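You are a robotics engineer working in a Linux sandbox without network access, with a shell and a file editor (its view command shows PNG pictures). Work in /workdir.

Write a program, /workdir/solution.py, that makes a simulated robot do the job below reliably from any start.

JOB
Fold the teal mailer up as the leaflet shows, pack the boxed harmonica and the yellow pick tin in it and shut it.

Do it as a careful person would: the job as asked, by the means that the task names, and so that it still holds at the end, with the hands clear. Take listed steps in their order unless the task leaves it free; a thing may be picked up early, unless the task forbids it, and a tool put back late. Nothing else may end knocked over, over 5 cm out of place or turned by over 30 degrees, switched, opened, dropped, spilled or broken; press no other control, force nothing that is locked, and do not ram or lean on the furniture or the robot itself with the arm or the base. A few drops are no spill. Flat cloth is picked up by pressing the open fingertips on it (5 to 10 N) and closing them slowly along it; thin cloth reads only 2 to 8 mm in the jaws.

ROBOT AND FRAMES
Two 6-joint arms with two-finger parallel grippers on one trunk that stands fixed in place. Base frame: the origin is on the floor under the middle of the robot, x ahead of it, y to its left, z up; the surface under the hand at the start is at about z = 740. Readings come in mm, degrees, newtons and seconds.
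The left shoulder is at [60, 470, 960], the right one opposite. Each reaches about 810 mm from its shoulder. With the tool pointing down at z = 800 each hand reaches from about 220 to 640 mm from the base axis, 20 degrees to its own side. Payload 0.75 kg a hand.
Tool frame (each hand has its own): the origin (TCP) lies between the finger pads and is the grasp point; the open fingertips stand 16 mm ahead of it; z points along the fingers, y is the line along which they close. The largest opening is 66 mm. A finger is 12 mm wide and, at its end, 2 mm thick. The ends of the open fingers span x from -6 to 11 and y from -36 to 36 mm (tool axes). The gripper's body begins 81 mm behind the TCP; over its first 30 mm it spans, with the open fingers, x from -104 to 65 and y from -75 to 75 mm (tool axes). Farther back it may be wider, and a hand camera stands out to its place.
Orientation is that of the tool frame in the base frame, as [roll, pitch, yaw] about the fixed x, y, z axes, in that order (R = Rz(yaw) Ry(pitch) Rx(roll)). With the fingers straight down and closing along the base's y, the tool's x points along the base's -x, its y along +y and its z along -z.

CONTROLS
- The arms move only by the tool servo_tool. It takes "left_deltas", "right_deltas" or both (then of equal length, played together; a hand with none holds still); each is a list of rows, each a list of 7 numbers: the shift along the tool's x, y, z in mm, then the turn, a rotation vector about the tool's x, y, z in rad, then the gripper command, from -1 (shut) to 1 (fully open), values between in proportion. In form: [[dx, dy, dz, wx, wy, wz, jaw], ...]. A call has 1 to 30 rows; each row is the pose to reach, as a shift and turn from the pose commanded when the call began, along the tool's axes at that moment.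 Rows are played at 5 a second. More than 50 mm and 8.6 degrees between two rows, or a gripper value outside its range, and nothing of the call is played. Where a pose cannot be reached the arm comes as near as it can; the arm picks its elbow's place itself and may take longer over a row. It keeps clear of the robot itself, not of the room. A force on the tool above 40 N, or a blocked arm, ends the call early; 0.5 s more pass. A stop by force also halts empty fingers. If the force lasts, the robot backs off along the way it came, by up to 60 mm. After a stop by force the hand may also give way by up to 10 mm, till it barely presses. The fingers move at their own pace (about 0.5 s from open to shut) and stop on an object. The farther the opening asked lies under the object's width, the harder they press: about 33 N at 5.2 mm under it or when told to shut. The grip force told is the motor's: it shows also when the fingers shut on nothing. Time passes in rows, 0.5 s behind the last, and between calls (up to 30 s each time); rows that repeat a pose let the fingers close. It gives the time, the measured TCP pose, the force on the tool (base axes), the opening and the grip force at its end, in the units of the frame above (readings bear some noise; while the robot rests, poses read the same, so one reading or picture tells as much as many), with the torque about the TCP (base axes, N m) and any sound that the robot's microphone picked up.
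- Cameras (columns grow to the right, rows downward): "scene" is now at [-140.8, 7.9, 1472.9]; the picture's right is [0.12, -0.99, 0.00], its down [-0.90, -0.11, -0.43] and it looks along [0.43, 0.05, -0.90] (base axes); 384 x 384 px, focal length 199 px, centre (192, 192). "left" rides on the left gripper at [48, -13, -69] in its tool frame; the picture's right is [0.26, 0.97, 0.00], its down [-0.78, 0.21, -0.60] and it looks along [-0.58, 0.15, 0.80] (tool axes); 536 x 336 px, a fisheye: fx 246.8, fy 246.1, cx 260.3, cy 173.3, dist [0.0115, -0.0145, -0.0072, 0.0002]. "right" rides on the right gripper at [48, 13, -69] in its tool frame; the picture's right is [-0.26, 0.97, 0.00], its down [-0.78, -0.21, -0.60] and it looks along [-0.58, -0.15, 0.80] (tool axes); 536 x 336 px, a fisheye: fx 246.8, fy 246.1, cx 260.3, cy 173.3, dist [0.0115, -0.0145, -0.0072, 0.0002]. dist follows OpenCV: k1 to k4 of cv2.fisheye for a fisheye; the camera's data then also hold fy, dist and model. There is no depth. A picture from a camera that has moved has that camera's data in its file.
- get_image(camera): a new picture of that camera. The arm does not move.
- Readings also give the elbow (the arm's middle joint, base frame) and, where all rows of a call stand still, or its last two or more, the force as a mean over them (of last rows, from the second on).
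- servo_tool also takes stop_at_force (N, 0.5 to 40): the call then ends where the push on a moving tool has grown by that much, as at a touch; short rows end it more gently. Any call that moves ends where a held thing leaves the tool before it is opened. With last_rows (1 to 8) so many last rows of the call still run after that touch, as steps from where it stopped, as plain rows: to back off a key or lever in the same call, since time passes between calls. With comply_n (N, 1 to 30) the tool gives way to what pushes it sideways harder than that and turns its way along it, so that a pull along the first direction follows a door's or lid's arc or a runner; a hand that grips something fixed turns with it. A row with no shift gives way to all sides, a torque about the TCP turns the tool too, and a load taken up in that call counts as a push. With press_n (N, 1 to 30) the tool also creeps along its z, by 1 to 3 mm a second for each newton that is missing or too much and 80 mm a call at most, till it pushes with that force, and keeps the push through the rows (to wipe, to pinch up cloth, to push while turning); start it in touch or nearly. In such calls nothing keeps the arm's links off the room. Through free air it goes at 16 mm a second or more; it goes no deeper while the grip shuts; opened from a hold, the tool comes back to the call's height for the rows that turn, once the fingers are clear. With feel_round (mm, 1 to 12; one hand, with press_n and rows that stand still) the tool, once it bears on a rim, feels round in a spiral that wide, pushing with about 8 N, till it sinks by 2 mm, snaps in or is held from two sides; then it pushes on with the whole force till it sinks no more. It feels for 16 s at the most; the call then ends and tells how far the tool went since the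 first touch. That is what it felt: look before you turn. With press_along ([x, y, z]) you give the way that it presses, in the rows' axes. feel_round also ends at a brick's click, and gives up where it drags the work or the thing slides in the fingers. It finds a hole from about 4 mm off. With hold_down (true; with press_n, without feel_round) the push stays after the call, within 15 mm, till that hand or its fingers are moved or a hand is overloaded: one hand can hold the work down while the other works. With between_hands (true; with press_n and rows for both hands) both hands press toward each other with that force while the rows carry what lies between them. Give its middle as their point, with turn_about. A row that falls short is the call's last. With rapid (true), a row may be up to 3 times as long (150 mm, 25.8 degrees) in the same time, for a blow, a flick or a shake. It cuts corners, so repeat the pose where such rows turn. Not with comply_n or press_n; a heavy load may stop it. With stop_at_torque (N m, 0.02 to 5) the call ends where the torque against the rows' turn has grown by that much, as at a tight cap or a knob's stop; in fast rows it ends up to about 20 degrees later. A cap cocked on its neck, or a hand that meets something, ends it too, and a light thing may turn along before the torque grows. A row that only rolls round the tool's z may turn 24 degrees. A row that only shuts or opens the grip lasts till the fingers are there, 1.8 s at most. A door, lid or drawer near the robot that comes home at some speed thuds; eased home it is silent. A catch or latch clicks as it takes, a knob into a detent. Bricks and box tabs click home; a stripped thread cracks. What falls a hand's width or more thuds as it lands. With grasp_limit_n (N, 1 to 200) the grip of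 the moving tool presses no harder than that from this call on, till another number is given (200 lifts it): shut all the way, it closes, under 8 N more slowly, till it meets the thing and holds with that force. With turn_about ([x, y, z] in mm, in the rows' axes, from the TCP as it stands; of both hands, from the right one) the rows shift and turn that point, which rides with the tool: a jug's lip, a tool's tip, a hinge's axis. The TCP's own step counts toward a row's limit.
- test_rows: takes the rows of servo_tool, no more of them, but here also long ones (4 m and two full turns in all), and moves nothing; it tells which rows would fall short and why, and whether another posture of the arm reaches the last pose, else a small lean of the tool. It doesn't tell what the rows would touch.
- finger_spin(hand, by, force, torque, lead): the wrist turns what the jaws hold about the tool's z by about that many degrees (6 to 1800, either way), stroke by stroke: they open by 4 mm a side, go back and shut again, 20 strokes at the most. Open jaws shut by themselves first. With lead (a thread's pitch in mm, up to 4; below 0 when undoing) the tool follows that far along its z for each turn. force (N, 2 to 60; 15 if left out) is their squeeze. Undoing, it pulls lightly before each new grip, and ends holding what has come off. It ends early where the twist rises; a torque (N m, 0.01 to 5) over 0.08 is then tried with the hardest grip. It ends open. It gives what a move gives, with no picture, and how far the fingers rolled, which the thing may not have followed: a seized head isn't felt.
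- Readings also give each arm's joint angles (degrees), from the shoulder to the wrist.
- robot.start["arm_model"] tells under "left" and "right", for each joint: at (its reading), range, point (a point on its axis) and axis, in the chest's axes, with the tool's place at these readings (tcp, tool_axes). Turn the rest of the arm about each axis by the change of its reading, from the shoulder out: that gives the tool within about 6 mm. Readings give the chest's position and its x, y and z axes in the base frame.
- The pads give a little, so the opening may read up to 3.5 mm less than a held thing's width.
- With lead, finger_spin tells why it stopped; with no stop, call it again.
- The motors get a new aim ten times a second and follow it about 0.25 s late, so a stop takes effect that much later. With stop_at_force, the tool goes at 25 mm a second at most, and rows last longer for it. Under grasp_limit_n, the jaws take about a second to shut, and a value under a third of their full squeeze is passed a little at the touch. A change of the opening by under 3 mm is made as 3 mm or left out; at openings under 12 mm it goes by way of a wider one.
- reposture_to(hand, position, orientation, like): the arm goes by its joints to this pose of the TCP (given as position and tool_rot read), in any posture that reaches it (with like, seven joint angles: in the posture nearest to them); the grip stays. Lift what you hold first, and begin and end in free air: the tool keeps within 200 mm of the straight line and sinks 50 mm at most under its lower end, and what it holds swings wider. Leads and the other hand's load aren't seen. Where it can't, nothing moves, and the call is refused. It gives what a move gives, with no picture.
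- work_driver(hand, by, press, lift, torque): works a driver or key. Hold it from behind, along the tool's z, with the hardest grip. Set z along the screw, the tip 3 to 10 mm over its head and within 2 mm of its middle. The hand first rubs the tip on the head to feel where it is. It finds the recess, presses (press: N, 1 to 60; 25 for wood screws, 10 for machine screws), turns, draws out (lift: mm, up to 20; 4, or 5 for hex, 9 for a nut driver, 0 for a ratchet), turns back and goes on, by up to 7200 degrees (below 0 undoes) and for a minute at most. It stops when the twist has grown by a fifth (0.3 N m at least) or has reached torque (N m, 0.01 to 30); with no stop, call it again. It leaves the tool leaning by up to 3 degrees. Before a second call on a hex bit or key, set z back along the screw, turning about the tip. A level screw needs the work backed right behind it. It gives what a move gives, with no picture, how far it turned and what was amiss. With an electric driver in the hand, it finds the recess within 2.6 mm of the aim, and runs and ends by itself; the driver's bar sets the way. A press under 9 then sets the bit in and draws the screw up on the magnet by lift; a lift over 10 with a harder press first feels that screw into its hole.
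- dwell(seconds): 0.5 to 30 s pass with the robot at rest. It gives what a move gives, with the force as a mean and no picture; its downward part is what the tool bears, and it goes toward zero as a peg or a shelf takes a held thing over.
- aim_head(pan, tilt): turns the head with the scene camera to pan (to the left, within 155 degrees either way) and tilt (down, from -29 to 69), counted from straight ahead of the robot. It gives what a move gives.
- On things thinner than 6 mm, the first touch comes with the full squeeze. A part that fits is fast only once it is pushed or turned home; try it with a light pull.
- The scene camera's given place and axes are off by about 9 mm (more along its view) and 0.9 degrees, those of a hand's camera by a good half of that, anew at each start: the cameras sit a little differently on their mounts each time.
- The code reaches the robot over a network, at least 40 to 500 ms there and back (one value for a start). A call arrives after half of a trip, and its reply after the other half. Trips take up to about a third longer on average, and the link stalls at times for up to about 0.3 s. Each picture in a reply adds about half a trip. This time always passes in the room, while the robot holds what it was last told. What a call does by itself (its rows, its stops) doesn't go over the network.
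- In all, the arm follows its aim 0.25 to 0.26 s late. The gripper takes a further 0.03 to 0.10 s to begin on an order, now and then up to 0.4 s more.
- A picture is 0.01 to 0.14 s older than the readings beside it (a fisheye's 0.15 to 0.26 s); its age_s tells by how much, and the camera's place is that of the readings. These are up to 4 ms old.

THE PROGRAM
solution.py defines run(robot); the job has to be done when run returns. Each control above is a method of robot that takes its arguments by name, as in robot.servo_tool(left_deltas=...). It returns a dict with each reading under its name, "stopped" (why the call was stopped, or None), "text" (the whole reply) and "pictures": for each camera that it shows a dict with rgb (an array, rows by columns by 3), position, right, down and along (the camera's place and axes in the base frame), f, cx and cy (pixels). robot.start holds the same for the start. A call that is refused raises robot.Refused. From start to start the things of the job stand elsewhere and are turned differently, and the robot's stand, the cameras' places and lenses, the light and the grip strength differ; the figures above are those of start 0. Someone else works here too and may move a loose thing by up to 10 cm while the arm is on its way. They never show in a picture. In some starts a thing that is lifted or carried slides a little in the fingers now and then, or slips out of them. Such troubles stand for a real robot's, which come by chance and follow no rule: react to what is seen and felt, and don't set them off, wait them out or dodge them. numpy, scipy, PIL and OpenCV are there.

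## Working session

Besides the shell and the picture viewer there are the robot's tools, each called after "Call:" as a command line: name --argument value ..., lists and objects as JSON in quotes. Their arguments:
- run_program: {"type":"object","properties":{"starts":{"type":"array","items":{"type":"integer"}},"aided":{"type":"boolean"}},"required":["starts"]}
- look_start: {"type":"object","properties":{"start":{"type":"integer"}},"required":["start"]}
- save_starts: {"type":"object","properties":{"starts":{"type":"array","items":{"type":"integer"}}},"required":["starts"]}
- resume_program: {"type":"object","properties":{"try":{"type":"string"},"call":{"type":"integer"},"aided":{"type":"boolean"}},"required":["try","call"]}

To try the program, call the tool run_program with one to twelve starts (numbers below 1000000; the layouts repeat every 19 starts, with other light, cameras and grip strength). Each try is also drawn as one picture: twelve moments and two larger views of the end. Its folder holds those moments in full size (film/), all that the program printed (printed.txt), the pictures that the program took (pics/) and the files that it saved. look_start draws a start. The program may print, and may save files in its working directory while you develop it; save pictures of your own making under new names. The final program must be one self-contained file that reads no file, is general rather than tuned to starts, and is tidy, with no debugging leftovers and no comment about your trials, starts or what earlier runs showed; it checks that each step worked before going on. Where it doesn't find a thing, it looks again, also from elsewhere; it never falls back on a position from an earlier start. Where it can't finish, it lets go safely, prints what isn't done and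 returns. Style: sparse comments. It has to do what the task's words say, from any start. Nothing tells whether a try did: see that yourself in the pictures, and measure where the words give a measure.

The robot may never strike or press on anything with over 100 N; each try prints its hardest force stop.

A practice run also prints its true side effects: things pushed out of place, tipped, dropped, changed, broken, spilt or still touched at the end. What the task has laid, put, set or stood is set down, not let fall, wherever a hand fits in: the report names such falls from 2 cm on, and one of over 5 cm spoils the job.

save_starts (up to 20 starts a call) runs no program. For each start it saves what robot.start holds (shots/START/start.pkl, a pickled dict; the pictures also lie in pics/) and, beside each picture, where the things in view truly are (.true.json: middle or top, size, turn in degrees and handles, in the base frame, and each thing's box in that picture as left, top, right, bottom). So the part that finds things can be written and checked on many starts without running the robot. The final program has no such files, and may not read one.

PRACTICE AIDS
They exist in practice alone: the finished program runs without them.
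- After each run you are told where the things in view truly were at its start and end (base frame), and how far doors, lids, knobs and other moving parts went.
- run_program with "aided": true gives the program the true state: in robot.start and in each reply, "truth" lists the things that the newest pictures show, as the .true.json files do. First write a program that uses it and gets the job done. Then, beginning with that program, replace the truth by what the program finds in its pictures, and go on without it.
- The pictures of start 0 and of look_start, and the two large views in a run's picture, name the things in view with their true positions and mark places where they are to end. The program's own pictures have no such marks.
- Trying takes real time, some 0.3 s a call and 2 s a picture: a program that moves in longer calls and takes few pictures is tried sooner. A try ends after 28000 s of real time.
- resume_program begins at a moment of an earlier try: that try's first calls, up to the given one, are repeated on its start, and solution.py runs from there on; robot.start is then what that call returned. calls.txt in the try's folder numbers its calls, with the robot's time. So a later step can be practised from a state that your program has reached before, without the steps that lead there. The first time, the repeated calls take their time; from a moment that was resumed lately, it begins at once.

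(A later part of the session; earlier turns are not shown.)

```bash
cd /workdir && sed -n 1,420p dev/p3.py
```

```text
# Looking and holding

ASIDE = -20, 160, 140
GRIPS = {'front': ((-53.5, 20, 38), lean(32, 0, -90)), 'side': ((-28, 84.8, 42), lean(0, -26, -180))}


def check(good, otherwise):
    if not good:
        raise Trouble(otherwise)


def at(b, a, p, R, gap=SHUT, finger=0, push=(0, 0, 0), frame=None):
    """A pose on the mailer, given as for the left hand; finger picks one fingertip in place of their middle."""
    (G, t), M = frame or b.box.base(), np.diag([1., a.side, 1])
    return Pose(t + G @ M @ (p - R[:, 1] * finger * gap / 2), G @ M @ R @ M, gap, G @ M @ push)


def parked(a):
    return Pose(np.array([330, 290 * a.side, 980.]), lean(30 * a.side, 0, -90 * a.side))


def hover(b, a, w):
    """Goes near the work and makes sure from there that the mailer has not been moved."""
    b.swing({a: w}, hold=2)
    see(b, [a], far=0)


def inspect(b, a, p, *changed):
    b.swing({a: at(b, a, p, lean(30, 0, -90), OPEN)}, hold=2)
    see(b, [a], *changed)


def release(b):
    if b.holder:
        a, w, b.holder = b.holder, b.anchor, None
        b.go(a, w, hold=1)
        b.go(a, w.but(gap=30), hold=1)
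        b.go(a, w.but(gap=30).back(70), step=15)


def survey(b, *changed):
    release(b)
    b.swing({a: parked(a) for a in b.arms}, hold=2)
    see(b, b.arms, *changed)


def pin(b, a, p, leans):
    """Presses the card onto the table with the open fingertips, in the first lean that the arm takes with ease."""
    def pose():
        return max((at(b, a, (*p, 4), lean(*k), OPEN) for k in leans), key=lambda w: min(a.ease(w, w.back(60)), 8))
    hover(b, a, pose().back(60))
    w = pose()
    b.reach(a, w.back(10), 2.5)
    b.go(a, w, w.but(push=-16 * Z), step=4)


def unpin(b, a):
    w = a.goal.but(push=0 * Z)
    b.go(a, w, w.back(8), w.back(60), step=15)
    b.swing({a: parked(a)})


def grasp(b, a, wall):
    def pose():
        return at(b, a, GRIPS[wall][0] - 36 * cos(b.box.fold['front']) * X, GRIPS[wall][1], 34)
    survey(b)
    hover(b, a, pose().back(70))
    w = pose()
    b.reach(a, w.back(36))
    b.reach(a, w, 1.6, step=8)
    b.go(a, w.but(gap=SHUT), hold=3)
    check(1 < a.width < 12, f'the {wall} wall is not in the jaws')
    b.holder, b.held, b.anchor = a, wall, w.but(gap=SHUT)
    b.box.at[:2] -= 36 * cos(b.box.fold['front']) * b.box.base()[0][:2, 0]
    b.box.fold['front'] = 90


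def take(b, a, wall, to):
    """Holds the mailer by a wall, slides it to where the other hand can work on it and presses it down."""
    if (b.holder, b.held) == (a, wall):
        b.swing({b.other(a): parked(b.other(a))}, hold=0)
    else:
        grasp(b, a, wall)
    route = []
    for place in np.linspace(b.box.at, to, 5):
        G = rot(Z, place[2] - b.box.at[2])
        route.append(Pose(np.r_[place[:2], TABLE] + G @ (b.anchor.p - b.box.base()[1]), G @ b.anchor.R, SHUT))
    b.go(a, *route, step=8, turn=3, hold=1)
    b.settle(a)
    b.anchor, b.box.at = route[-1], np.array(to, float)
    b.go(a, b.anchor.but(push=-7 * Z), hold=1)


# The front and back walls

def drag(b, goal):
    """Slides the flat blank by two fingertips in the notches between its back ears and its wings."""
    def notch(a, y, z, push=0):
        def pose(k, y, z):
            return at(b, a, (118, y, z + 3), lean(*k, -90), push=-push * Z)
        leans = [(out, ahead) for out in range(15, 56, 10) for ahead in range(0, -31, -10)]
        return pose(max(leans, key=lambda k: min(a.ease(pose(k, 95, 0), pose(k, 125, 40)), 25) + .4 * k[1]
                        - .02 * abs(k[0] - 30)), y, z)

    def both(*route, **options):
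        b.follow({a: [notch(a, *k) for k in route] for a in b.arms}, **options)
    b.swing({a: notch(a, 125, 40) for a in b.arms}, hold=2)
    see(b, b.arms)
    both((125, 40), (112, 7), hold=1)
    for a in b.arms:
        b.settle(a, 2)
    both((110, 0), (110, 0, 1.2), (88, 0, 1.2), step=4)
    routes = {a: [] for a in b.arms}
    for place in np.linspace(b.box.at, goal, 5)[1:]:
        b.box.at = place
        for a in b.arms:
            routes[a].append(notch(a, 90, 0, 1.2))
    b.follow(routes, step=6, turn=2, hold=1)
    both((100, 0), (106, 8), (125, 40), step=15)


def lay_askew(b, within):
    """Turns the blank so that one hand pushes straight at its front edge and the other at a back ear; gives both."""
    s = math.copysign(1, b.box.at[2])
    goal = np.array([330, -20 * s, 47 * s])
    for more in range(5):
        if norm((goal - b.box.at) * [1, 1, 2.5]) < within + more:
            return b.arms[::-int(s)]
        drag(b, goal)
        survey(b)
    raise Trouble('the blank does not follow the fingers')


def about(b, a, crease, out, R):
    """Poses of the outer fingertip at some radius and angle round a crease that lies on the table."""
    finger = np.sign(out @ R[:, 1])
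    toe = 4.85 * abs(R[2, 0]) + max(0, -2.2 * finger * R[2, 1])

    def tip(r, deg, gap=OPEN, shift=0):
        return at(b, a, np.r_[crease, toe] + r * (out * cos(deg) + Z * sin(deg)) + shift, R, gap, finger)
    return tip


def pry(b, a, name, tip, r, enough):
    """Bends a flat panel off the table by the friction of a fingertip on its cut edge."""
    inward, reach = tip(r - 1, 0).p - tip(r, 0).p, tip(r, 0).p - shoulder(a.side)
    askew = math.degrees(math.atan2(np.cross(inward, reach)[2], inward @ reach))
    # The arm is stiff along its reach, and only a push near that line keeps the finger from skidding.
    push = 14 * rot(Z, np.clip(.65 * askew, -20, 20)) @ inward
    hover(b, a, tip(r + 14, 0).moved(45 * Z))
    for _ in range(6):
        if b.box.fold[name] > enough:
            return
        b.reach(a, tip(r + 7, 0).moved(5 * Z))
        b.go(a, tip(r + 6, 0).but(push=-3.5 * Z), *[tip(r - 3, 0).but(push=6.5 * inward - 3.5 * Z)] * 3,
             tip(r - 2, 0).but(push=push - 3 * Z), step=3)
        b.go(a, *[tip(r - 2, deg).but(push=push) for deg in (0, 0, 0, *range(1, 9), *range(10, 31, 2))])
        b.go(a, tip(r, 30), tip(r + 14, 30), tip(r + 14, 0).moved(45 * Z), hold=2)
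        see(b, [a], name, far=8)
    raise Trouble(f'the {name} panel does not come off the table')


def raise_front(b):
    b.loose.update({'front': (0, 120), 'left front ear': (-24, 4), 'right front ear': (-24, 4)})
    if b.box.fold['front'] < 78:
        a, o = lay_askew(b, 12)
        pin(b, o, (24, -3), [(0, 20, 0), (0, 10, 0), (10, 10, 0)])
        tip = about(b, a, (-53.5, 30), -X, rot(Y, -12) @ lean(35, 0, -90))
        pry(b, a, 'front', tip, 61, 6)
        now = min(b.box.fold['front'], 68)
        under = min(61 * sin(now) - 1, 16) * np.array([.32, 0, -1])

        def scoop(deg):
            """The fingertip goes along with the panel's edge, which would jam if it had to slide."""
            push = np.interp(deg, [now, 50], [5, 2]) * (tip(60, deg).p - tip(61, deg).p)
            return tip(61, deg, shift=under).but(push=push)

        def press(deg):
            return tip(50, deg - 5, 24, 40 * Y)
        b.reach(a, tip(61, now, shift=under - 8 * X + 2 * Z))
        b.go(a, tip(61, now, shift=under), *map(scoop, np.linspace(now, 70, 24)), step=4)
        b.go(a, tip(49, 76, 44, 25 * Y), *map(press, range(95, 156, 5)), step=4, hold=26)
        b.go(a, *map(press, range(145, 74, -10)), step=6, hold=1)
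        b.go(a, press(75).moved(30 * Z), press(75).back(90))
        b.box.fold.update({'front': 87, 'left front ear': -14, 'right front ear': -14})
        unpin(b, o)
        survey(b, 'front')
        check(b.box.fold['front'] > 78, 'the front wall does not stay up')
    b.loose['front'] = 70, 115


def raise_back(b):
    """Pries up one of the back wall's ears and swings the wall up by it."""
    a, o = lay_askew(b, 20)[::-1] if b.box.fold['back'] < 10 else b.arms[::1 if b.box.at[2] > 0 else -1]
    ear, z = a.name + ' back ear', -np.array([sin(35), cos(35), 0])
    flat = np.array([np.cross(Z, z), Z, z]).T
    b.loose.update({'back': (0, 110), ear: (-30, 60), o.name + ' back ear': (-21, 4)})

    def grip(wall, deg, gap=SHUT, finger=0):
        return at(b, a, (88, 110, CARD + finger * CARD), flat, gap, finger,
                  frame=b.box.panel(ear, {'back': wall, ear: deg}))

    def swung(wall):
        return grip(wall, np.interp(wall, [0, 45, 90, 120, 155], [50, 35, 0, -20, -35]))
    if b.box.fold['back'] < 35:
        pin(b, o, (70, 50), [(20, 0, -90), (28, -5, -90), (36, -10, -90), (44, -15, -90)])
        tip = about(b, a, (86, 84.8), Y, rot(X, 50) @ flat)
        pry(b, a, ear, tip, 49, 12)
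        b.go(a, tip(56, 1).moved(4 * Z))
        b.go(a, tip(56, 1), tip(41, 1), tip(37, 12), tip(35, 30), grip(0, 50, OPEN, -1), step=3)
        b.go(a, grip(0, 50, 8, -1), step=4)
        b.go(a, grip(0, 50), hold=3)
        unpin(b, o)
        now = 0
    elif b.box.fold['back'] < 72:
        now = b.box.fold['back']
        w = grip(now, b.box.fold[ear], 40)
        b.swing({a: w.back(60)}, hold=0)
        b.reach(a, w.back(36))
        b.go(a, w, w.but(gap=SHUT), step=10, hold=3)
    if b.box.fold['back'] < 72:
        check(1 < a.width < 12, 'the back ear is not in the jaws')
        start, route = b.box.at, []
        for wall in np.linspace(now, 90, 10)[1:]:
            b.box.at = start + ([385, 16 - 16 * a.side, 0] - start) * max(wall - 20, 0) / 70
            route.append(swung(wall))
        b.go(a, *route, step=8, turn=3)
        b.go(a, *[swung(wall).but(push=-5 * Z) for wall in range(105, 151, 15)], turn=2.5, hold=26)
        b.go(a, *[swung(wall).but(push=-3 * Z) for wall in range(140, 89, -10)], grip(90, 10), turn=3, hold=2)
        b.go(a, grip(90, 10, 30), hold=2)
        b.go(a, grip(90, 10, 30).back(25), grip(90, 10, 30).back(35).moved(60 * Z))
        b.box.fold.update({'back': 84, ear: 3, o.name + ' back ear': -8})
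        survey(b, 'back', ear)
        check(b.box.fold['back'] > 72, 'the back wall does not stay up')
    b.loose['back'] = 55, 112


# The ears and the side walls

def fold_ear(b, a, wall, to):
    """Sweeps an ear far into the mailer, from where it springs back to about square."""
    e, R = (1, lean(44, -27, -184)) if wall == 'back' else (-1, lean(45, -3, -175))

    def tip(deg, force=0, r=38):
        along, normal = np.array([-e * sin(deg), cos(deg), 0]), np.array([e * cos(deg), sin(deg), 0])
        crease = [e * (53.5 + 22 * cos(b.box.fold[wall])), 84.8, 24]
        return at(b, a, crease + r * along + 6.5 * normal, R, push=-force * normal)
    now = b.box.fold[f'{a.name} {wall} ear'] - 18
    b.swing({a: tip(now, r=65).moved(55 * Z)}, hold=0)
    b.go(a, tip(now, r=65), tip(now), step=12)
    b.go(a, *[tip(deg, max(deg, 0) / 60) for deg in np.linspace(now, to, 16)], step=6, hold=1)
    b.insist(a)
    b.go(a, *[tip(deg, (deg - 80) / 30) for deg in np.linspace(to, 80, 5)], tip(70), step=8)
    b.go(a, tip(70).back(30), tip(70).back(40).moved(50 * Z))
    b.box.fold[f'{a.name} {wall} ear'] = 87


def fold_ears(b, a):
    take(b, b.other(a), 'front', (388, 15, -14 * a.side))
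    ears = {wall: f'{a.name} {wall} ear' for wall in ('back', 'front')}
    b.loose.update(dict.fromkeys(ears.values(), (-25, 115)))
    for more in (0, 6, 12, None):
        inspect(b, a, (0, 115, 110), 'back', *ears.values())
        open_ears = [wall for wall, ear in ears.items() if b.box.fold[ear] < 78]
        if not open_ears:
            break
        check(more is not None, 'an ear does not stay in')
        for wall in open_ears:
            fold_ear(b, a, wall, {'back': 152, 'front': 138}[wall] + more)
    b.loose.update(dict.fromkeys(ears.values(), (60, 112)))


def right_back(b, a, to):
    """Pushes the back wall upright by the lid's wing."""
    def tip(wall, off=0):
        G, t = b.box.panel(a.name + ' wing', {'back': wall})
        return at(b, a, 0 * Z, lean(45, 22, 0)).but(p=t + G @ [172, 105 * a.side, -6 - off])
    now = b.box.fold['back']
    b.swing({a: tip(now, 14).back(70)}, hold=0)
    b.reach(a, tip(now, 14))
    b.go(a, tip(to), step=5, hold=2)
    b.go(a, tip(now, 10), tip(now, 10).back(60))
    b.box.fold['back'] = 85


def raise_side(b, a):
    """The holding hand tips the mailer, so that a finger of the other gets under the side flap and can bend it up."""
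    def under(y, z, gap=46):
        return at(b, a, (-15, y, z), lean(50, 10, 0), gap, 1)
    o, w, (G, t) = b.holder, b.anchor, b.box.base()
    tilt, pivot = rot(G[:, 0], 8 * a.side), t - 88 * a.side * G[:, 1]
    b.swing({a: under(240, 50, OPEN)}, hold=0)
    b.go(o, w, Pose(pivot + tilt @ (w.p - pivot) + 2 * Z, tilt @ w.R, SHUT), hold=1)
    b.reach(a, under(232, 14, OPEN))
    b.go(a, under(195, 13, OPEN), step=8)
    b.follow({a: [under(194, 20, OPEN), under(189, 35, OPEN)], o: [w, w.but(push=-8 * Z)]}, step=6, hold=1)
    b.go(a, under(170, 66, 56), under(140, 89), under(103, 98), under(80, 98), under(62, 91), step=6, hold=2)
    b.go(a, under(90, 100), under(140, 92), under(185, 75), step=10)
    b.go(a, under(200, 130))
    b.box.fold.update({a.name + ' outer': 46, a.name + ' top': 12})


def roll_side(b, a):
    """Rolls the inner wall over the ears, squeezes it against the outer one and presses its tabs home."""
    def jaws(y, z, out, gap):
        return at(b, a, (-5, y, z), lean(out, np.interp(out, [0, 30], [-14, -22]), -180), gap, 1)

    def pinch(gap, z, up=0):
        return at(b, a, (-5, 84.8, z), lean(0, -14, -180), gap, push=up * Z)

    def top(z, force=0, gap=SHUT):
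        return at(b, a, (-5, 83.5, z), lean(12, -14, -180), gap, push=-force * Z)
    clicks = b.clicks
    b.swing({a: jaws(185, 115, 30, 50)}, hold=0)
    b.reach(a, jaws(175, 72, 30, 50))
    b.go(a, *[jaws(*k) for k in ((124, 90, 28, 50), (98, 91, 26, 50), (76, 82, 25, 52), (65, 73, 25, 49),
                                 (56, 67, 25, 44), (51, 60, 22, 43), (50, 49, 14, 42), (52, 37, 6, 39),
                                 (58, 26, 0, 33))], step=5)
    b.box.fold.update({f'{a.name} {name}': 90 for name in ('front ear', 'back ear', 'outer', 'top', 'inner')})
    b.go(b.holder, b.anchor.but(push=-5 * Z))
    for k in ((22, 29), (14, 30, 2)):
        b.go(a, pinch(*k), hold=3)
    for force in (18, 24, 30):
        b.go(a, pinch(SHUT, 31, 3), hold=7, grasp_limit_n=200)
        b.go(a, pinch(SHUT, 31, -force), hold=5, grasp_limit_n=7)
        if b.clicks - clicks > 1:
            break
    b.go(a, pinch(SHUT, 25), pinch(24, 25), hold=2, grasp_limit_n=200)
    b.go(a, top(80, gap=24), step=12, hold=1)
    b.go(a, top(74), hold=3)
    b.settle(a)
    b.go(a, top(65), top(65, 16), step=3, hold=2)
    b.go(a, top(66), top(80), top(95).moved(30 * a.side * b.box.base()[0][:, 1]))
    check(b.clicks - clicks > 1, 'the tabs do not click')


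def lock_side(b, a):
    take(b, b.other(a), 'front', (392, 4 - 42 * a.side, 18 * a.side))
    outer, top, inner = family(a.name + ' outer')
    b.loose.update({outer: (0, 97), top: (0, 97), inner: (0, 97)})
    inspect(b, a, ASIDE, 'back')
    for to in (92, 98, 104):
        if b.box.fold['back'] < 80:
            right_back(b, a, to)
            inspect(b, a, ASIDE, 'back')
    if b.box.fold[outer] < 35:
        raise_side(b, a)
        inspect(b, a, ASIDE, outer)
        check(b.box.fold[outer] > 35, 'the side wall does not stay up')
    roll_side(b, a)
    for name in (outer, top, inner, a.name + ' front ear', a.name + ' back ear'):
        del b.loose[name]
    b.loose.update(front=(84, 96), back=(81, 96))
    b.box.fold['back'] = 89
    inspect(b, a, ASIDE)


# The lid's flaps

def fold_tuck(b):
    """Bends the tuck flap, and with it the lid backward, which makes room for packing."""
    a = b.left

    def grip(lid, tuck, gap=SHUT):
        return at(b, a, (0, 54, 30), lean(65, 0, 90), gap, frame=b.box.upright('tuck', lid=lid, tuck=tuck))
    take(b, b.right, 'front', (380, 0, -10))
    b.loose.update(lid=(-25, 25), tuck=(-10, 100))
    inspect(b, a, ASIDE, 'lid', 'tuck')
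    if b.box.fold['tuck'] < 45:
        w = grip(b.box.fold['lid'], b.box.fold['tuck'], 40)
        b.swing({a: w.back(60)}, hold=0)
        b.reach(a, w.back(30))
        b.go(a, w, step=12)
        b.go(a, w.but(gap=SHUT), hold=3)
        check(1 < a.width < 12, 'the tuck flap is not in the jaws')
        b.go(a, grip(-15, 20), grip(-29, 50), grip(-29, 80), grip(-29, 108), turn=3.5, hold=12)
        b.go(a, grip(-24, 85), grip(-15, 60), turn=4, hold=1)
        b.go(a, grip(-15, 60, 24), hold=2)
        b.go(a, grip(-15, 60, 24).back(60), step=15)
        b.box.fold.update(lid=-9, tuck=58)
        inspect(b, a, ASIDE, 'lid', 'tuck')
        check(b.box.fold['tuck'] > 45, 'the tuck flap does not stay bent')
    b.loose.update(lid=(-20, 10), tuck=(40, 76))


def turn_wing(b, a):
    """Pinches the wing and turns it about its crease as far as the wrist goes."""
    def grip(deg, gap=SHUT):
        G = rot(Z, deg)
        return at(b, a, [0, 77, 58] + 37 * G @ Y, G @ lean(36, 0, -90), gap, frame=b.box.upright('lid'))
    now = b.box.fold[a.name + ' wing']
    b.swing({a: grip(now, 40).back(70)}, hold=0)
    b.reach(a, grip(now, 40).back(36))
    b.go(a, grip(now, 40), step=12)
    b.go(a, grip(now), hold=3)
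    check(1 < a.width < 12, 'the wing is not in the jaws')
    b.go(a, *map(grip, np.linspace(now, 85, 8)), turn=4, hold=1)
    b.go(a, *map(grip, np.linspace(85, 51, 4)), hold=1)
    b.go(a, grip(51, 24), hold=2)
    b.go(a, grip(51, 24).back(55), step=15)
    b.box.fold[a.name + ' wing'] = 44


def press_wing(b, a):
    """The front finger sweeps the wing round while the rear one backs the lid."""
    def tip(deg):
        x, y = [0, 77] + 38 * np.array([-sin(deg), cos(deg)]) + 3 * np.array([cos(deg), sin(deg)])
        rear = np.interp(deg, [115, 145, 162], [9, 5, 1])
        return at(b, a, (x, y, 58), lean(55, 0, -90), rear - x, -1, frame=b.box.upright('lid'))
    now = b.box.fold[a.name + ' wing'] - 20
    b.swing({a: tip(now).back(45)})
    b.settle(a, 2)
    b.go(a, tip(now), step=12)
    b.go(a, *map(tip, np.linspace(now, 162, 14)), step=5, hold=27)
    b.go(a, *map(tip, range(150, 69, -10)), step=8)
    b.go(a, tip(70).back(60))
    b.box.fold[a.name + ' wing'] = 94
```

```bash
cd /workdir && sed -n 421,1000p dev/p3.py
```

```text
def fold_wing(b, a):
    take(b, b.other(a), 'front' if a is b.left else 'side', (380, 0, -10 * a.side))
    wing = a.name + ' wing'
    b.loose[wing] = -15, 115
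    inspect(b, a, ASIDE, wing)
    if b.box.fold[wing] < 35:
        turn_wing(b, a)
        inspect(b, a, ASIDE, wing)
        check(b.box.fold[wing] > 35, 'the wing does not stay bent')
    if b.box.fold[wing] < 87:
        press_wing(b, a)
        inspect(b, a, ASIDE, wing)
        check(b.box.fold[wing] > 87, 'the wing does not stay in')
    b.loose[wing] = 80, 112


# Packing and shutting

def set_out(b):
    """Leaves the mailer where both hands reach into it and round it."""
    goal = np.array([305, -32, -30])
    for more in range(3):
        if norm((goal - b.box.at) * [1, 1, 2.5]) < 12 + 3 * more and not b.holder:
            return
        take(b, b.left, 'side', goal)
        survey(b)


def above(a, spot, height):
    return Pose(np.r_[spot[:2], TABLE + height], lean(5 * a.side, 0, -90 * a.side))


def find(b, thing):
    """The nearer hand, the thing's place (x, y, yaw) and that hand's view of it from above."""
    def glimpses():
        yield b.first_view
        for a in b.arms:
            for x, y in ((330, 290), (400, 380), (260, 200)):
                b.swing({a: above(a, (x, y * a.side), 230)}, hold=2)
                yield b.view(a)
            b.swing({a: parked(a)}, hold=0)
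        yield b.view()
    for view in glimpses():
        score, spot = locate(thing, view, (185, -470), (560, 520))
        note('glimpse', round(score, 2), spot)  #D
        a = b.left if spot[1] > b.box.at[1] else b.right
        for _ in range(3 * (score > .35)):
            b.swing({a: above(a, spot, 150)}, hold=2)
            view, guess = b.view(a), spot
            score, spot = locate(thing, view, guess[:2] - 140, guess[:2] + 140)
            note('hover', round(score, 2), spot)  #D
            if score < .5:
                break
            if norm((spot - guess)[:2]) < 25:
                return a, spot, view
    raise Trouble(f'the {thing.name} is not to be seen')


def pick(b, a, thing, spot, view, spin):
    """Grips the thing by two of its sides, with the hand spun so that its low parts stay over the bare table."""
    def merit(w):
        P = np.array([(x, y, 0) for x in (-25, 0, 25) for y in (-80, -60, 60, 80)]
                     + [(x, y, 0) for x in (60, 80) for y in (-30, 0, 30)]) @ w.R.T + w.p
        bare = sample(np.maximum(view.warm, 1 - view.known), view.pixels(P)).sum()
        return min(a.ease(w, w.back(60)), 10) + bare - angle(w.R, tool(spin)) / 60

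    def pose(turn):
        return Pose(np.r_[spot[:2], TABLE + 5], tool(turn + spot[2] * (thing is HARMONICA)))
    turn = max(range(0, 360, 180 if thing is HARMONICA else 15), key=lambda turn: merit(pose(turn)))
    b.swing({a: pose(turn).back(50)}, hold=2)
    guess, (score, spot) = spot, locate(thing, b.view(a), spot[:2] - 40, spot[:2] + 40)
    note('close', round(score, 2), spot, 'turn', turn)  #D
    spot[2] = guess[2] + (spot[2] - guess[2] + 90) % 180 - 90
    check(score > .5 and norm((spot - guess)[:2]) < 20, f'the {thing.name} has been moved')
    b.reach(a, pose(turn).back(28), 1.6)
    b.reach(a, pose(turn), 1.6, step=10)
    b.go(a, pose(turn).but(gap=SHUT), hold=4, grasp_limit_n=16)


def look_inside(b, a, thing):
    """The thing's place in the mailer's frame, if it lies in there."""
    b.swing({a: at(b, a, (-38, 10, 120), lean(0, -15, -90), OPEN)}, hold=2)
    view = see(b, [a], far=8)[0]
    score, spot = locate(thing, view, b.box.at[:2] - 60, b.box.at[:2] + 60, TABLE + 2 * CARD)
    p = b.box.local(np.r_[spot[:2], TABLE])
    note('inside', thing.name, round(score, 2), p, round(spot[2] - b.box.at[2]))  #D
    return p if score > .3 and abs(p[0]) < 45 and abs(p[1]) < 70 else None


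def nudge(b, a):
    """Pushes the harmonica against the back wall, which leaves room for the tin."""
    def tips(x, z, gap=24):
        return at(b, a, (x, 0, z), lean(0, -15, -180), gap)
    b.swing({a: tips(-24, 80)}, hold=0)
    b.go(a, tips(-16, 40), tips(-10, 13), tips(11, 13), step=7, hold=3)
    b.go(a, tips(-10, 18), tips(-24, 80), step=12)


def pack(b, thing):
    set_out(b)
    a, spot, view = find(b, thing)
    if thing is HARMONICA:
        spin, route = -90, [(-15, 185, 32, 10), (-28, 160, 90, 24), (-24, 0, 85, 24), (3, 0, 50, 24), (20, 0, 22, 24),
                            (23, 0, 13, 22)]
    else:
        spin, route = -180, [(28, 180, 30, 0), (-12, 135, 80, 8), (-24, 0, 78, 8), (-19, 0, 40, 3), (-17, 0, 8, 0)]
    pick(b, a, thing, spot, view, b.box.at[2] + a.side * spin)
    route = [at(b, a, p, lean(0, -tilt, spin)) for *p, tilt in route]

    def holds():
        check(abs(a.width - thing.width) < 6, f'the {thing.name} is not in the jaws')
    holds()
    b.go(a, a.goal.back(25), step=10, hold=1)
    holds()
    b.swing({a: route[0]}, hold=0)
    holds()
    b.go(a, route[1])
    b.reach(a, route[2], 1.6)
    holds()
    b.go(a, *route[3:], step=8, hold=1)
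    b.go(a, route[-1].but(gap=thing.width + 8), hold=3, grasp_limit_n=200)
    b.go(a, *[w.but(gap=thing.width + 8) for w in route[-2:1:-1]], step=10)
    if thing is HARMONICA:
        nudge(b, a)
    inside = look_inside(b, a, thing)
    b.go(a, at(b, a, (-30, 140, 120), lean(0, -15, -90), OPEN))
    b.swing({a: parked(a)})
    check(inside is not None, f'the {thing.name} is not in the mailer')


def shut_lid(b):
    """One hand backs the mailer; the other steers the tuck flap in behind the front wall and presses the lid down."""
    a, o, R = b.left, b.right, lean(14, -20, -90)

    def on_lid(lid, short=0):
        return [53.5, 12, 62.6] + (103.9 - short) * rot(Y, -lid) @ Z

    def steer(lid, tuck):
        """The front fingertip on the tuck flap and the rear one, where it can reach, on the lid."""
        out, across = rot(Y, -lid) @ X, rot(Y, -lid - tuck) @ Z
        front = on_lid(lid) + 40 * across + CARD * np.cross(Y, across)
        gap = ((on_lid(lid) - front) @ out + CARD) / (R[:, 1] @ out)
        return at(b, a, front, R, np.clip(gap, 24, OPEN), -1, np.clip(lid / 50, 0, 1) * np.array([1, 0, -1.5]))

    def press(lid, force=2):
        return at(b, a, on_lid(lid, 40) + CARD * rot(Y, -lid) @ X, R, OPEN, 1, -force * Z)

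    def stop(x, y, z):
        return at(b, o, (x, y, z), lean(0, 54, 0), 56)
    b.loose.update(lid=(-20, 96), tuck=(40, 125))
    survey(b)
    set_out(b)
    b.swing({o: stop(100, 60, 100)}, hold=0)
    b.reach(o, stop(74, 0, 48))
    b.go(o, stop(54, 0, 42), step=5, hold=2)
    inspect(b, a, ASIDE, 'lid', 'tuck')
    lid, tuck, ahead = b.box.fold['lid'], b.box.fold['tuck'], b.box.base()[0][:, 0]
    b.swing({a: steer(lid, tuck).back(40)}, hold=0)
    b.reach(a, steer(lid, tuck).back(10), 1.6)
    lag = 0 * Z
    for k in ((lid + 3, tuck + 4), (8, 68), (22, 82), (33, 96), (40, 106), (45, 112), (50, 116), (55, 116), (60, 114),
              (64, 111)):
        backed = o.pose().p
        b.go(a, steer(*k).moved(lag), step=5, hold=1)
        lag = np.clip(.5 * lag - .5 * a.error(), -6, 6)
        b.box.at += ahead * (ahead @ (o.pose().p - backed))
        if k[0] in (45, 55, 64):  #D
            b.go(a, a.goal, hold=1); old = copy.deepcopy(b.box); b.box.fold.update(lid=k[0], tuck=k[1])  #D
            with suppress(Trouble): see(b, [a], far=0)  #D
            b.box = old  #D
    b.go(a, *map(press, (66, 72, 80, 88)), press(90, 8), step=4, hold=4)
    b.box.fold.update(lid=90, tuck=90)
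    b.go(a, press(88, 0), press(88, 0).back(70))
    b.go(o, stop(76, 0, 52), stop(100, 60, 100))
    survey(b, 'lid')
    check(b.box.fold['lid'] > 85, 'the lid does not stay shut')


def retreat(b):
    """Lets go and draws each hand back along its fingers."""
    b.holder = None
    for a in b.arms:
        w = a.pose().but(gap=min(a.width + 22, OPEN))
        a.aim, a.goal = a.q, w
        with suppress(Trouble):
            b.go(a, w, hold=2, grasp_limit_n=200)
        for _ in range(4):
            with suppress(Trouble):
                b.swing({a: max(a.goal.back(18), a.goal.moved(18 * Z), key=lambda w: a.ease(w) > 0)}, hold=0)
    for a in b.arms:
        with suppress(Trouble):
            b.swing({a: parked(a)})


def plan(b):
    return [('find the mailer', calibrate), ('raise the front wall', raise_front), ('raise the back wall', raise_back),
            *[(f'fold the {a.name} ears in', fold_ears, a) for a in b.arms],
            *[(f'raise, roll and lock the {a.name} side wall', lock_side, a) for a in b.arms[::-1]],
            ('bend the tuck flap', fold_tuck), *[(f'bend the {a.name} wing', fold_wing, a) for a in b.arms],
            *[(f'pack the {thing.name}', pack, thing) for thing in (HARMONICA, TIN)], ('shut the lid', shut_lid)]


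def attempt(b, what, step, *arguments):
    for again in range(5):
        try:
            if again and b.box:
                survey(b, *b.loose)
            step(b, *arguments)
            return True
        except Trouble as why:
            print(f'Trying to {what}: {why}')
            retreat(b)
    return False


def run(robot):
    b = Bot(robot)
    steps = plan(b)
    for i, step in enumerate(steps):
        if not attempt(b, *step):
            print('Not done:', '; '.join(what for what, *_ in steps[i:]))
            return
    print('The mailer is folded, packed and shut.')
```

Call:
resume_program --try "055_start3" --call 382 --aided true

```text
start 3: the program ran to its end; ended at 1241 s after 215 calls; force stops 5, the hardest at 50 N; side effects: tee basket was pushed out of place; picture: runs/056_start3/film.png
truly, at the start (base frame, mm): teal mailer middle [369.0, 18.0, 741.0], turned -56.0 degrees; boxed harmonica middle [437.0, 308.0, 750.0], turned -117.0 degrees; teal mailer inside top [372.0, 20.0, 743.0], turned -56.0 degrees; yellow pick tin middle [335.0, -280.0, 748.0], turned -90.0 degrees; teal mailer right front ear middle [361.0, -118.0, 741.0], turned to -0.0 degrees (shut 90.0, open 0.0); teal mailer front wall middle [299.0, -29.0, 741.0], turned to 0.0 degrees (shut 90.0, open 0.0); teal mailer right outer wall middle [435.0, -81.0, 741.0], turned to -0.0 degrees (shut 90.0, open 0.0); teal mailer left back ear middle [376.0, 154.0, 741.0], turned to 0.0 degrees (shut 90.0, open 0.0); teal mailer right wall top middle [454.0, -109.0, 741.0], turned to 0.0 degrees (shut 90.0, open 0.0); teal mailer left lid wing middle [451.0, 193.0, 741.0], turned to 0.0 degrees (shut 90.0, open 0.0); teal mailer left wall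 top middle [283.0, 144.0, 741.0], turned to 0.0 degrees (shut 90.0, open 0.0); teal mailer right inner wall middle [473.0, -137.0, 741.0], turned to 0.0 degrees (shut 90.0, open 0.0); teal mailer left outer wall middle [302.0, 116.0, 741.0], turned to -0.0 degrees (shut 90.0, open 0.0); teal mailer left inner wall middle [264.0, 172.0, 741.0], turned to 0.0 degrees (shut 90.0, open 0.0); teal mailer back wall middle [438.0, 65.0, 741.0], turned to -0.0 degrees (shut 90.0, open 0.0); teal mailer right back ear middle [498.0, -26.0, 741.0], turned to 0.0 degrees (shut 90.0, open 0.0)
truly, at the end (base frame, mm): teal mailer middle [356.0, -125.0, 741.0], turned -146.0 degrees; boxed harmonica middle [367.0, -148.0, 753.0], turned -147.0 degrees; teal mailer inside top [358.0, -128.0, 743.0], turned -146.0 degrees; yellow pick tin middle [343.0, -108.0, 751.0], turned -132.0 degrees; teal mailer right lid wing middle [297.0, -173.0, 835.0], turned to 94.3 degrees (shut 90.0, open 0.0); teal mailer lid middle [370.0, -146.0, 846.0], turned to 32.6 degrees (shut 90.0, open 0.0); teal mailer tuck flap middle [340.0, -101.0, 885.0], turned to 68.8 degrees (shut 90.0, open 0.0); teal mailer right wall top middle [285.0, -172.0, 802.0], turned to 92.4 degrees (shut 90.0, open 0.0); teal mailer right outer wall middle [282.0, -174.0, 772.0], turned to 89.6 degrees (shut 90.0, open 0.0); teal mailer back wall middle [385.0, -169.0, 772.0], turned to 89.8 degrees (shut 90.0, open 0.0); teal mailer left lid wing middle [422.0, -88.0, 835.0], turned to 93.9 degrees (shut 90.0, open 0.0); orange t-shirt middle [424.0, -423.0, 770.0], its own corners (two of the hem, then the upper outer ends) [[453.0, -476.0, 746.0], [435.0, -409.0, 745.0], [525.0, -354.0, 745.0], [338.0, -437.0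, 745.0]], the middle of its top edge [452.0, -350.0, 751.0], 21% lying open; teal mailer left wall top middle [426.0, -77.0, 802.0], turned to 91.7 degrees (shut 90.0, open 0.0); teal mailer front wall middle [326.0, -81.0, 772.0], turned to 91.1 degrees (shut 90.0, open 0.0); shirt basket middle [447.0, -466.0, 785.0], turned 6.0 degrees; teal mailer left inner wall middle [423.0, -79.0, 772.0], turned to 87.6 degrees (shut 90.0, open 0.0)
truly, parts that move: teal mailer right front ear turns from 90 (shut) to 0 (open) degrees: -0 at the start, -29.7 to 145.6 on the way, 89.5 at the end; teal mailer front wall turns from 90 (shut) to 0 (open) degrees: 0 at the start, 0 to 147.4 on the way, 91.1 at the end; teal mailer right outer wall turns from 90 (shut) to 0 (open) degrees: -0 at the start, -0 to 90.4 on the way, 89.6 at the end; teal mailer left back ear turns from 90 (shut) to 0 (open) degrees: 0 at the start, -30.7 to 144.9 on the way, 89.5 at the end; teal mailer right wall top turns from 90 (shut) to 0 (open) degrees: 0 at the start, 0 to 93.3 on the way, 92.4 at the end; teal mailer left lid wing turns from 90 (shut) to 0 (open) degrees: 0 at the start, -0.1 to 160.7 on the way, 93.9 at the end; teal mailer left wall top turns from 90 (shut) to 0 (open) degrees: 0 at the start, 0 to 99.4 on the way, 91.7 at the end; teal mailer right inner wall turns from 90 (shut) to 0 (open) degrees: 0 at the start, -0.1 to 110.1 on the way, 86.9 at the end
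Trying to shut the lid: stopped in row 17 (left hand): the force on the tool passed its limit at 50 N (the readings are from after the stop); the commanded pose is now the measured one
 at call 466
Trying to shut the lid: stopped in row 1 (left hand): the force on the tool passed its limit at 48 N (the readings are from after the stop); the commanded pose is now the measured one
 at call 499
Trying to shut the lid: stopped in row 1 (left hand): the force on the tool passed its limit at 44 N (the readings are from after the stop); the commanded pose is now the measured one
 at call 528
Trying to shut the lid: stopped in row 1 (left hand): the force on the tool passed its limit at 40 N (the readings are from after the stop); the commanded pose is now the measured one
 at call 556
Trying to shut the lid: stopped in row 1 (left hand): the force on the tool passed its limit at 40 N (the readings are from after the stop); the commanded pose is now the measured one
 at call 585
GAVE UP 12
```

```bash
cd /workdir && cut -c1-260 runs/056_start3/trace.txt | head -120
```

```text
== 10 pack the harmonica (after call 382)
383 take:959 r6:-96,-275,242 e-1,3,2 w65.9 B=89 F=90 Lbe=90 Lfe=90 Li=87 Lo=90 Lt=93 Lw=94 Rbe=90 Rfe=90 Ri=87 Ro=90 Rt=93 Rw=95 box=365/4/11/0/0 harm=487/320/750/-91/0 lid=-5 tin=328/-256/748/-105/0 tuck=55
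384 take:966 l19:-34,58,40 e-1,2,-2 w8.6 box=297/-29/-29/1/0
385 settle:342 l1:-34,56,42 e-1,0,0 w8.6 box=296/-30/-30/2/0
386 take:969 l3:-21,83,40 e-1,-1,-2 w8.6 box=296/-30/-30/1/0
387 release:914 l3:-20,82,42 e0,-1,0 w8.6 box=296/-31/-30/2/0
388 release:915 l2:-19,82,44 e1,-1,2 w29.6 Lt=92 box=296/-31/-30/0/0
389 release:916 l5:-51,83,104 e0,-1,-1 w29.6
390 survey:921 l21:-139,292,243 e0,1,3 w65.5 r21:148,-212,241 e-3,-1,1 w65.9 BASKET=447/-466/6
391 survey:922 pic left
392 survey:922 pic right
   # see 2 far16 359/364 303,-33,-31 jump -2,-1,-1 err 7,-2,-1
   # glimpse 0.74 [434.5 298.6  64.9]
393 find:1345 l9:-57,354,147 e-1,1,-3 w65.5
394 find:1346 pic left
   # hover 1.0 [499.2 317.6  88.7]
395 find:1345 l5:-11,403,150 e-1,1,0 w65.5
396 find:1346 pic left
   # hover 0.99 [497.  316.7  88.9]
397 pick:1367 l6:-13,400,54 e-2,0,-1 w65.5
398 pick:1368 pic left
   # close 0.84 [496.5 316.5  88.3] turn 180
399 pick:1372 l2:-13,399,33 e-2,0,0 w65.5
400 pick:1373 l4:-13,399,4 e-1,0,-1 w65.5
401 pick:1374 l5:-15,398,2 e-4,-1,-3 w33.5 harm=484/321/751/-92/1
402 pack:1410 l4:-13,399,28 e-1,0,-2 w33.5 harm=486/320/777/-92/0
403 pack:1412 l8:-20,185,28 e-5,0,-4 w33.5 harm=371/141/775/-120/9
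404 pack:1414 l3:-31,159,88 e-3,-1,-2 w33.5 harm=347/125/834/-120/23
405 pack:1415 l8:-26,-2,85 e-2,-2,0 w33.5 harm=269/-16/830/-120/24
406 settle:342 l1:-25,-1,85 e-1,-1,0 w33.5 harm=271/-16/830/-120/24
407 pack:1417 l14:23,-2,13 e0,-2,0 w33.5 harm=312/-41/760/-121/22
408 pack:1418 l4:24,-1,14 e1,-1,1 w42.5 box=296/-31/-30/1/0 harm=314/-42/754/-120/0
409 pack:1419 l10:-26,1,82 e-2,1,-3 w42.5 box=295/-30/-30/0/0 harm=313/-41/753/-119/0
410 nudge:1391 l18:-25,-2,80 e-1,-2,0 w24.6
411 nudge:1392 l16:11,-1,14 e0,-1,1 w24.6 box=298/-32/-30/0/0 harm=324/-48/753/-121/0
412 nudge:1393 l8:-24,1,77 e0,1,-3 w24.6
413 look_inside:1379 l16:-40,11,117 e-2,1,-3 w65.9
414 look_inside:1380 pic left
   # see 1 far8 89/100 305,-33,-30 jump 2,0,1 err 7,-1,0
   # inside harmonica 0.55 [31.5 -1.8  0. ] 89
415 pack:1423 l6:-29,141,118 e1,1,-2 w65.9
416 pack:1424 l14:-141,293,240 e0,0,0 w65.9
== 11 pack the pick tin (after call 416)
   # glimpse 0.89 [ 338.3 -292.7   -1.2]
417 find:1345 r11:157,-208,146 e-1,0,-4 w65.9
418 find:1346 pic right
   # hover 1.0 [ 334.7 -258.8   -0.2]
419 find:1345 r4:138,-181,148 e-1,0,-2 w65.9
420 find:1346 pic right
   # hover 1.0 [ 334.6 -259.5    0. ]
421 pick:1367 r13:139,-182,52 e0,-1,-3 w65.9
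422 pick:1368 pic right
   # close 1.0 [ 334.4 -258.6   -0. ] turn 150
423 pick:1372 r2:139,-181,33 e1,0,0 w65.9
424 pick:1373 r4:138,-180,6 e0,0,1 w65.9
425 pick:1374 r5:138,-182,4 e0,-2,-1 w48.8 tin=327/-258/748/-106/0
426 pack:1410 r4:138,-181,28 e0,0,-2 w48.8 tin=328/-257/773/-105/0
427 pack:1412 r4:26,-181,29 e-2,-1,-1 w48.8 tin=231/-202/774/-105/0
428 pack:1414 r4:-13,-135,81 e-1,0,1 w48.8 tin=219/-142/825/-105/8
429 pack:1415 r7:-24,0,81 e0,0,3 w48.8 tin=276/-20/824/-105/8
430 settle:342 r1:-23,-1,77 e1,-1,-1 w48.8 tin=276/-21/821/-105/8
431 pack:1417 r11:-16,1,10 e1,1,2 w48.8 tin=284/-23/753/-105/0
432 pack:1418 r4:-16,1,9 e1,1,1 w57.7 tin=285/-22/751/-105/0
433 pack:1419 r8:-23,0,74 e1,0,-4 w57.7
434 look_inside:1379 r18:-37,-10,116 e1,0,-4 w65.9
435 look_inside:1380 pic right
   # see 1 far8 88/98 304,-34,-30 jump -1,0,0 err 6,-2,0
   # inside pick tin 1.0 [-13.3   3.5   0. ] 30
436 pack:1423 r6:-31,-140,118 e-1,0,-2 w65.9
437 pack:1424 r25:152,-207,241 e0,1,1 w65.9
== 12 shut the lid (after call 437)
438 survey:921 l3:-141,294,241 e-1,1,1 w65.9 r3:152,-207,241 e0,1,1 w65.9
439 survey:922 pic left
440 survey:922 pic right
   # see 2 far16 359/365 305,-34,-30 jump 1,0,0 err 7,-2,0
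441 shut_lid:1450 r25:100,-60,102 e0,0,2 w55.8
442 shut_lid:1451 r5:75,0,50 e1,0,2 w55.8
443 settle:342 r1:75,1,49 e1,1,1 w55.8
444 shut_lid:1452 r7:56,-1,40 e2,-1,-2 w55.8 box=297/-31/-30/0/0 harm=324/-47/753/-121/0 tin=284/-22/751/-105/0
445 shut_lid:1453 l9:-21,159,138 e-1,-1,-2 w65.9 harm=323/-47/753/-121/0
446 shut_lid:1453 pic left box=296/-31/-30/0/0
   # see 1 far16 160/166 305,-33,-30 jump 0,1,0 err 9,-2,0 *lid=-5(-5) *tuck=55(55)
447 shut_lid:1455 l11:38,22,236 e0,-1,0 w37.1
448 shut_lid:1456 l3:48,17,210 e0,1,1 w37.1 tin=283/-22/751/-105/0
449 settle:342 l1:48,17,209 e1,1,1 w37.1
450 shut_lid:1461 l4:44,16,195 e1,2,-2 w37.1 lid=-1 tuck=64
451 shut_lid:1461 l7:20,16,183 e2,3,-1 w39.8 B=91 lid=8 tuck=70
452 shut_lid:1461 l9:-3,16,159 e3,4,1 w39.8 lid=22 tuck=84
453 shut_lid:1461 l7:-16,14,132 e1,4,0 w42.5 lid=35 tuck=97
454 shut_lid:1461 l5:-19,12,117 e0,1,-1 w42.5 lid=42 tuck=106
455 shut_lid:1461 l3:-19,11,106 e-2,0,-1 w43.3 lid=47 tuck=111
456 shut_lid:1465 l2:-19,11,106 e-2,0,-1 w43.3
457 shut_lid:1466 pic left
   # see 1 far0 50/64 303,-46,-31 jump -1,-13,-1 err 7,-15,-1
458 shut_lid:1461 l3:-17,11,99 e-1,-2,0 w43.3 lid=51 tuck=116
459 shut_lid:1461 l3:-18,11,93 e-1,-3,1 w47.2 lid=54
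460 shut_lid:1465 l2:-18,11,92 e-1,-3,1 w47.2
461 shut_lid:1466 pic left
   # see 1 far0 45/91 304,-30,-31 jump 0,2,-1 err 8,1,-1
   # see 1 far48 42/92 305,-27,-31 jump 1,5,0 err 9,4,-1
   # see 1 far48 44/97 305,-30,-31 jump 0,2,-1 err 9,1,-1 *F=90(90) *B=90(91) *lid=54(54) *tuck=115(116) *Lw=92(94) *Rw=92(94)
   # see 1 far125 42/92 305,-27,-31 jump 1,5,0 err 9,4,-1
   # see 1 far125 42/83 305,-30,-31 jump 0,2,0 err 9,1,-1 *F=93(90) *B=90(91) *lid=54(54) *tuck=116(116) *Lw=104(94) *Rw=92(94)
462 shut_lid:1461 l3:-17,14,83 e0,-2,0 w49.5 box=297/-30/-30/0/0 harm=324/-46/753/-121/0 lid=61 tin=284/-21/751/-105/0 tuck=118
463 shut_lid:1461 l3:-18,14,79 e1,-2,2 w54.2 lid=63 tuck=114
464 shut_lid:1465 l2:-18,14,79 e0,-2,2 w54.6
465 shut_lid:1466 pic left
   # see 1 far0 51/62 305,-30,-30 jump 1,2,0 err 8,0,0
466 shut_lid:1468 l19:-28,12,78 e13,2,25 w65.9 F=91 box=290/-29/-29/0/0 harm=318/-45/753/-119/0 lid=62 tin=277/-21/751/-104/0 tuck=107 TEXT ['stops so far: 1, the hardest at 50 N', 'stopped in row 17 (left hand): the force on the tool passed its limit at 50 N 
   # TROUBLE stopped in row 17 (left hand): the force on the tool passed its limit at 50 N (the readings are from after the stop); the commanded pose is now the measured one
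467 retreat:1483 l3:-28,12,79 e0,0,1 w65.9 box=290/-30/-29/0/0 lid=61 tin=278/-21/751/-104/0 TEXT ['stops so far: 1, the hardest at 50 N']
468 retreat:1486 l1:-36,15,92 e-1,-1,-1 w65.9 F=90 box=290/-28/-28/0/0 harm=317/-43/753/-119/0 lid=53 tin=277/-19/751/-103/0 tuck=97 TEXT ['stops so far: 1, the hardest at 50 N']
469 retreat:1486 l1:-43,19,108 e-1,-2,-2 w65.9 box=288/-24/-27/0/0 harm=315/-39/753/-118/0 lid=44 tin=275/-16/751/-102/0 tuck=84 TEXT ['stops so far: 1, the hardest at 50 N']
470 retreat:1486 l1:-49,24,124 e0,-1,-2 w65.9 box=287/-23/-27/1/0 harm=314/-37/753/-118/0 lid=40 tin=274/-14/751/-102/0 tuck=69 TEXT ['stops so far: 1, the hardest at 50 N']
471 retreat:1486 l1:-55,29,139 e0,-1,-3 w65.9 box=287/-23/-27/0/0 harm=314/-37/753/-117/0 lid=38 TEXT ['stops so far: 1, the hardest at 50 N']
472 retreat:1483 r3:57,-3,43 e1,-1,-1 w65.9 TEXT ['stops so far: 1, the hardest at 50 N']
473 retreat:1486 r1:72,-4,52 e2,-2,-3 w65.9 TEXT ['stops so far: 1, the hardest at 50 N']
474 retreat:1486 r1:88,-4,63 e3,-2,-2 w65.9 TEXT ['stops so far: 1, the hardest at 50 N']
475 retreat:1486 r1:103,-4,75 e3,-2,0 w65.9 TEXT ['stops so far: 1, the hardest at 50 N']
476 retreat:1486 r1:116,-4,87 e2,-2,1 w65.9 TEXT ['stops so far: 1, the hardest at 50 N']
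```

View /workdir/runs/056_start3/film.png

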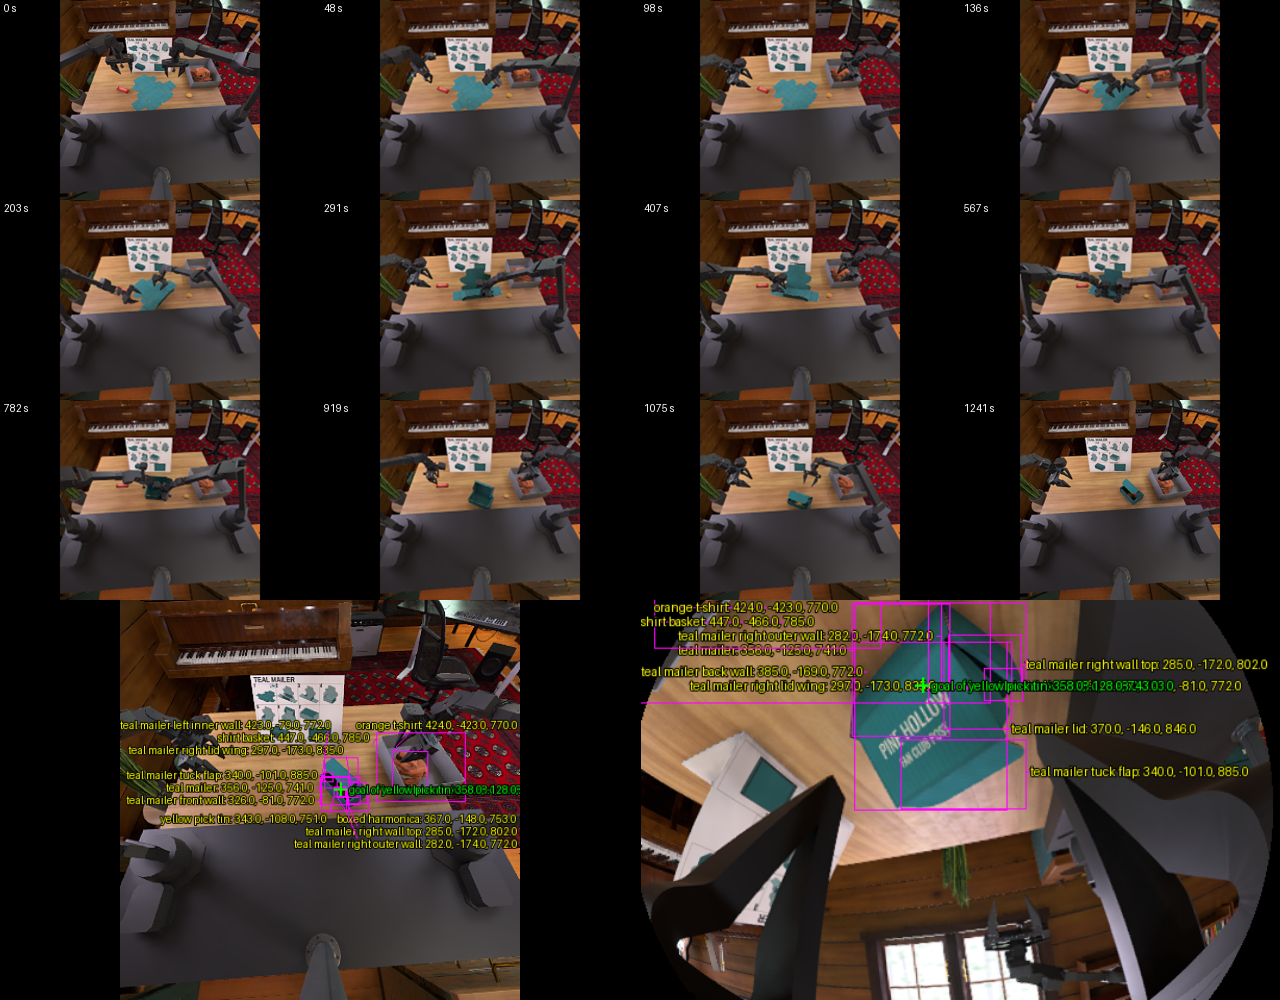

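```bash
cd /workdir && ls runs/056_start3/pics | head -40; cat dev/ov.py; cat dev/lib.py; cat dev/mont.py
```

```text
431_right.json
431_right.png
440_left.json
440_left.png
441_right.json
441_right.png
444_left.json
444_left.png
446_left.json
446_left.png
448_left.json
448_left.png
464_left.json
464_left.png
469_right.json
469_right.png
471_right.json
471_right.png
473_right.json
473_right.png
486_right.json
486_right.png
490_left.json
490_left.png
491_right.json
491_right.png
498_left.json
498_left.png
509_left.json
509_left.png
513_left.json
513_left.png
517_left.json
517_left.png
533_left.json
533_left.png
534_right.json
534_right.png
536_left.json
536_left.png
# ov.py run:call ... : overlays of the estimate (left) and the truth (right)
exec(open('dev/tsee.py').read().split("if __name__")[0])
ims = []
for k in sys.argv[1:]:
    r, n = k.split(':'); e = [e for e in sees(r) if e['n'] == int(n)][0]; E = [(r, e)]
    at_, fold, *_ = one(0)
    for v in views_of(e): ims += [overlay(v, Box(at_, fold), k), overlay(v, tbox(e, at_), 'true angles')]
sheet(ims)
import glob
exec(compile(''.join(open(f'dev/{f}.py').read() for f in open('dev/parts').read().split() + ['harness']), 'src', 'exec'))
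def rundir(r): return sorted(glob.glob(f'runs/{int(r):03d}_*' if str(r).isdigit() else f'runs/{r}*'))[0]
def load(r): return pickle.load(open(rundir(r) + '/log.pkl', 'rb'))
def sees(r): return [e for e in load(r) if e['name'] == 'see']
def views_of(e): return [View(*v, e['hands']) for v in e['views']]
def overlay(v, box, tag=''):
    im = v.pic['rgb'][..., ::-1].copy(); im[v.known < .5] = im[v.known < .5] * .6 + [40, 0, 40]
    e = v.expect(*box.frames()); off, found, known = v.match(e, 3)
    for p, f, kn, o in zip(e.uv, found, known, e.outline): cv2.circle(im, tuple(np.round(p).astype(int).tolist()), 1, ((0, 255, 0) if o else (0, 255, 255)) if f else ((0, 0, 255) if o else (255, 0, 255)) if kn else (200, 200, 200), -1)
    cv2.putText(im, tag, (5, 15), 0, .5, (255, 255, 255)); return im
def sheet(ims, out='v/a.png', cols=2):
    while len(ims) % cols: ims.append(0 * ims[0])
    cv2.imwrite(out, np.vstack([np.hstack(ims[i:i + cols]) for i in range(0, len(ims), cols)]))
exec(open('dev/geo.py').read())
import sys, cv2, numpy as np
# usage: mont.py out cols scale files...   (hand pictures are turned upright with flag r)
out, cols, sc = sys.argv[1], int(sys.argv[2]), float(sys.argv[3])
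fl = sys.argv[4:]
r = fl[0] == 'r'
if r: fl = fl[1:]
ims = []
for f in fl:
    im = cv2.imread(f)
    if r and 'scene' not in f: im = im[::-1, ::-1].copy()
    im = cv2.resize(im, None, fx=sc, fy=sc, interpolation=cv2.INTER_CUBIC if sc > 1 else cv2.INTER_AREA)
    cv2.putText(im, f.split('/')[-1][:-4], (4, 14), 0, 0.5, (0, 255, 255), 1)
    ims.append(im)
H = max(i.shape[0] for i in ims); W = max(i.shape[1] for i in ims)
ims = [np.pad(i, ((0, H - i.shape[0]), (0, W - i.shape[1]), (0, 0))) for i in ims]
while len(ims) % cols: ims.append(ims[0] * 0)
cv2.imwrite(out, np.vstack([np.hstack(ims[k:k + cols]) for k in range(0, len(ims), cols)]))
```

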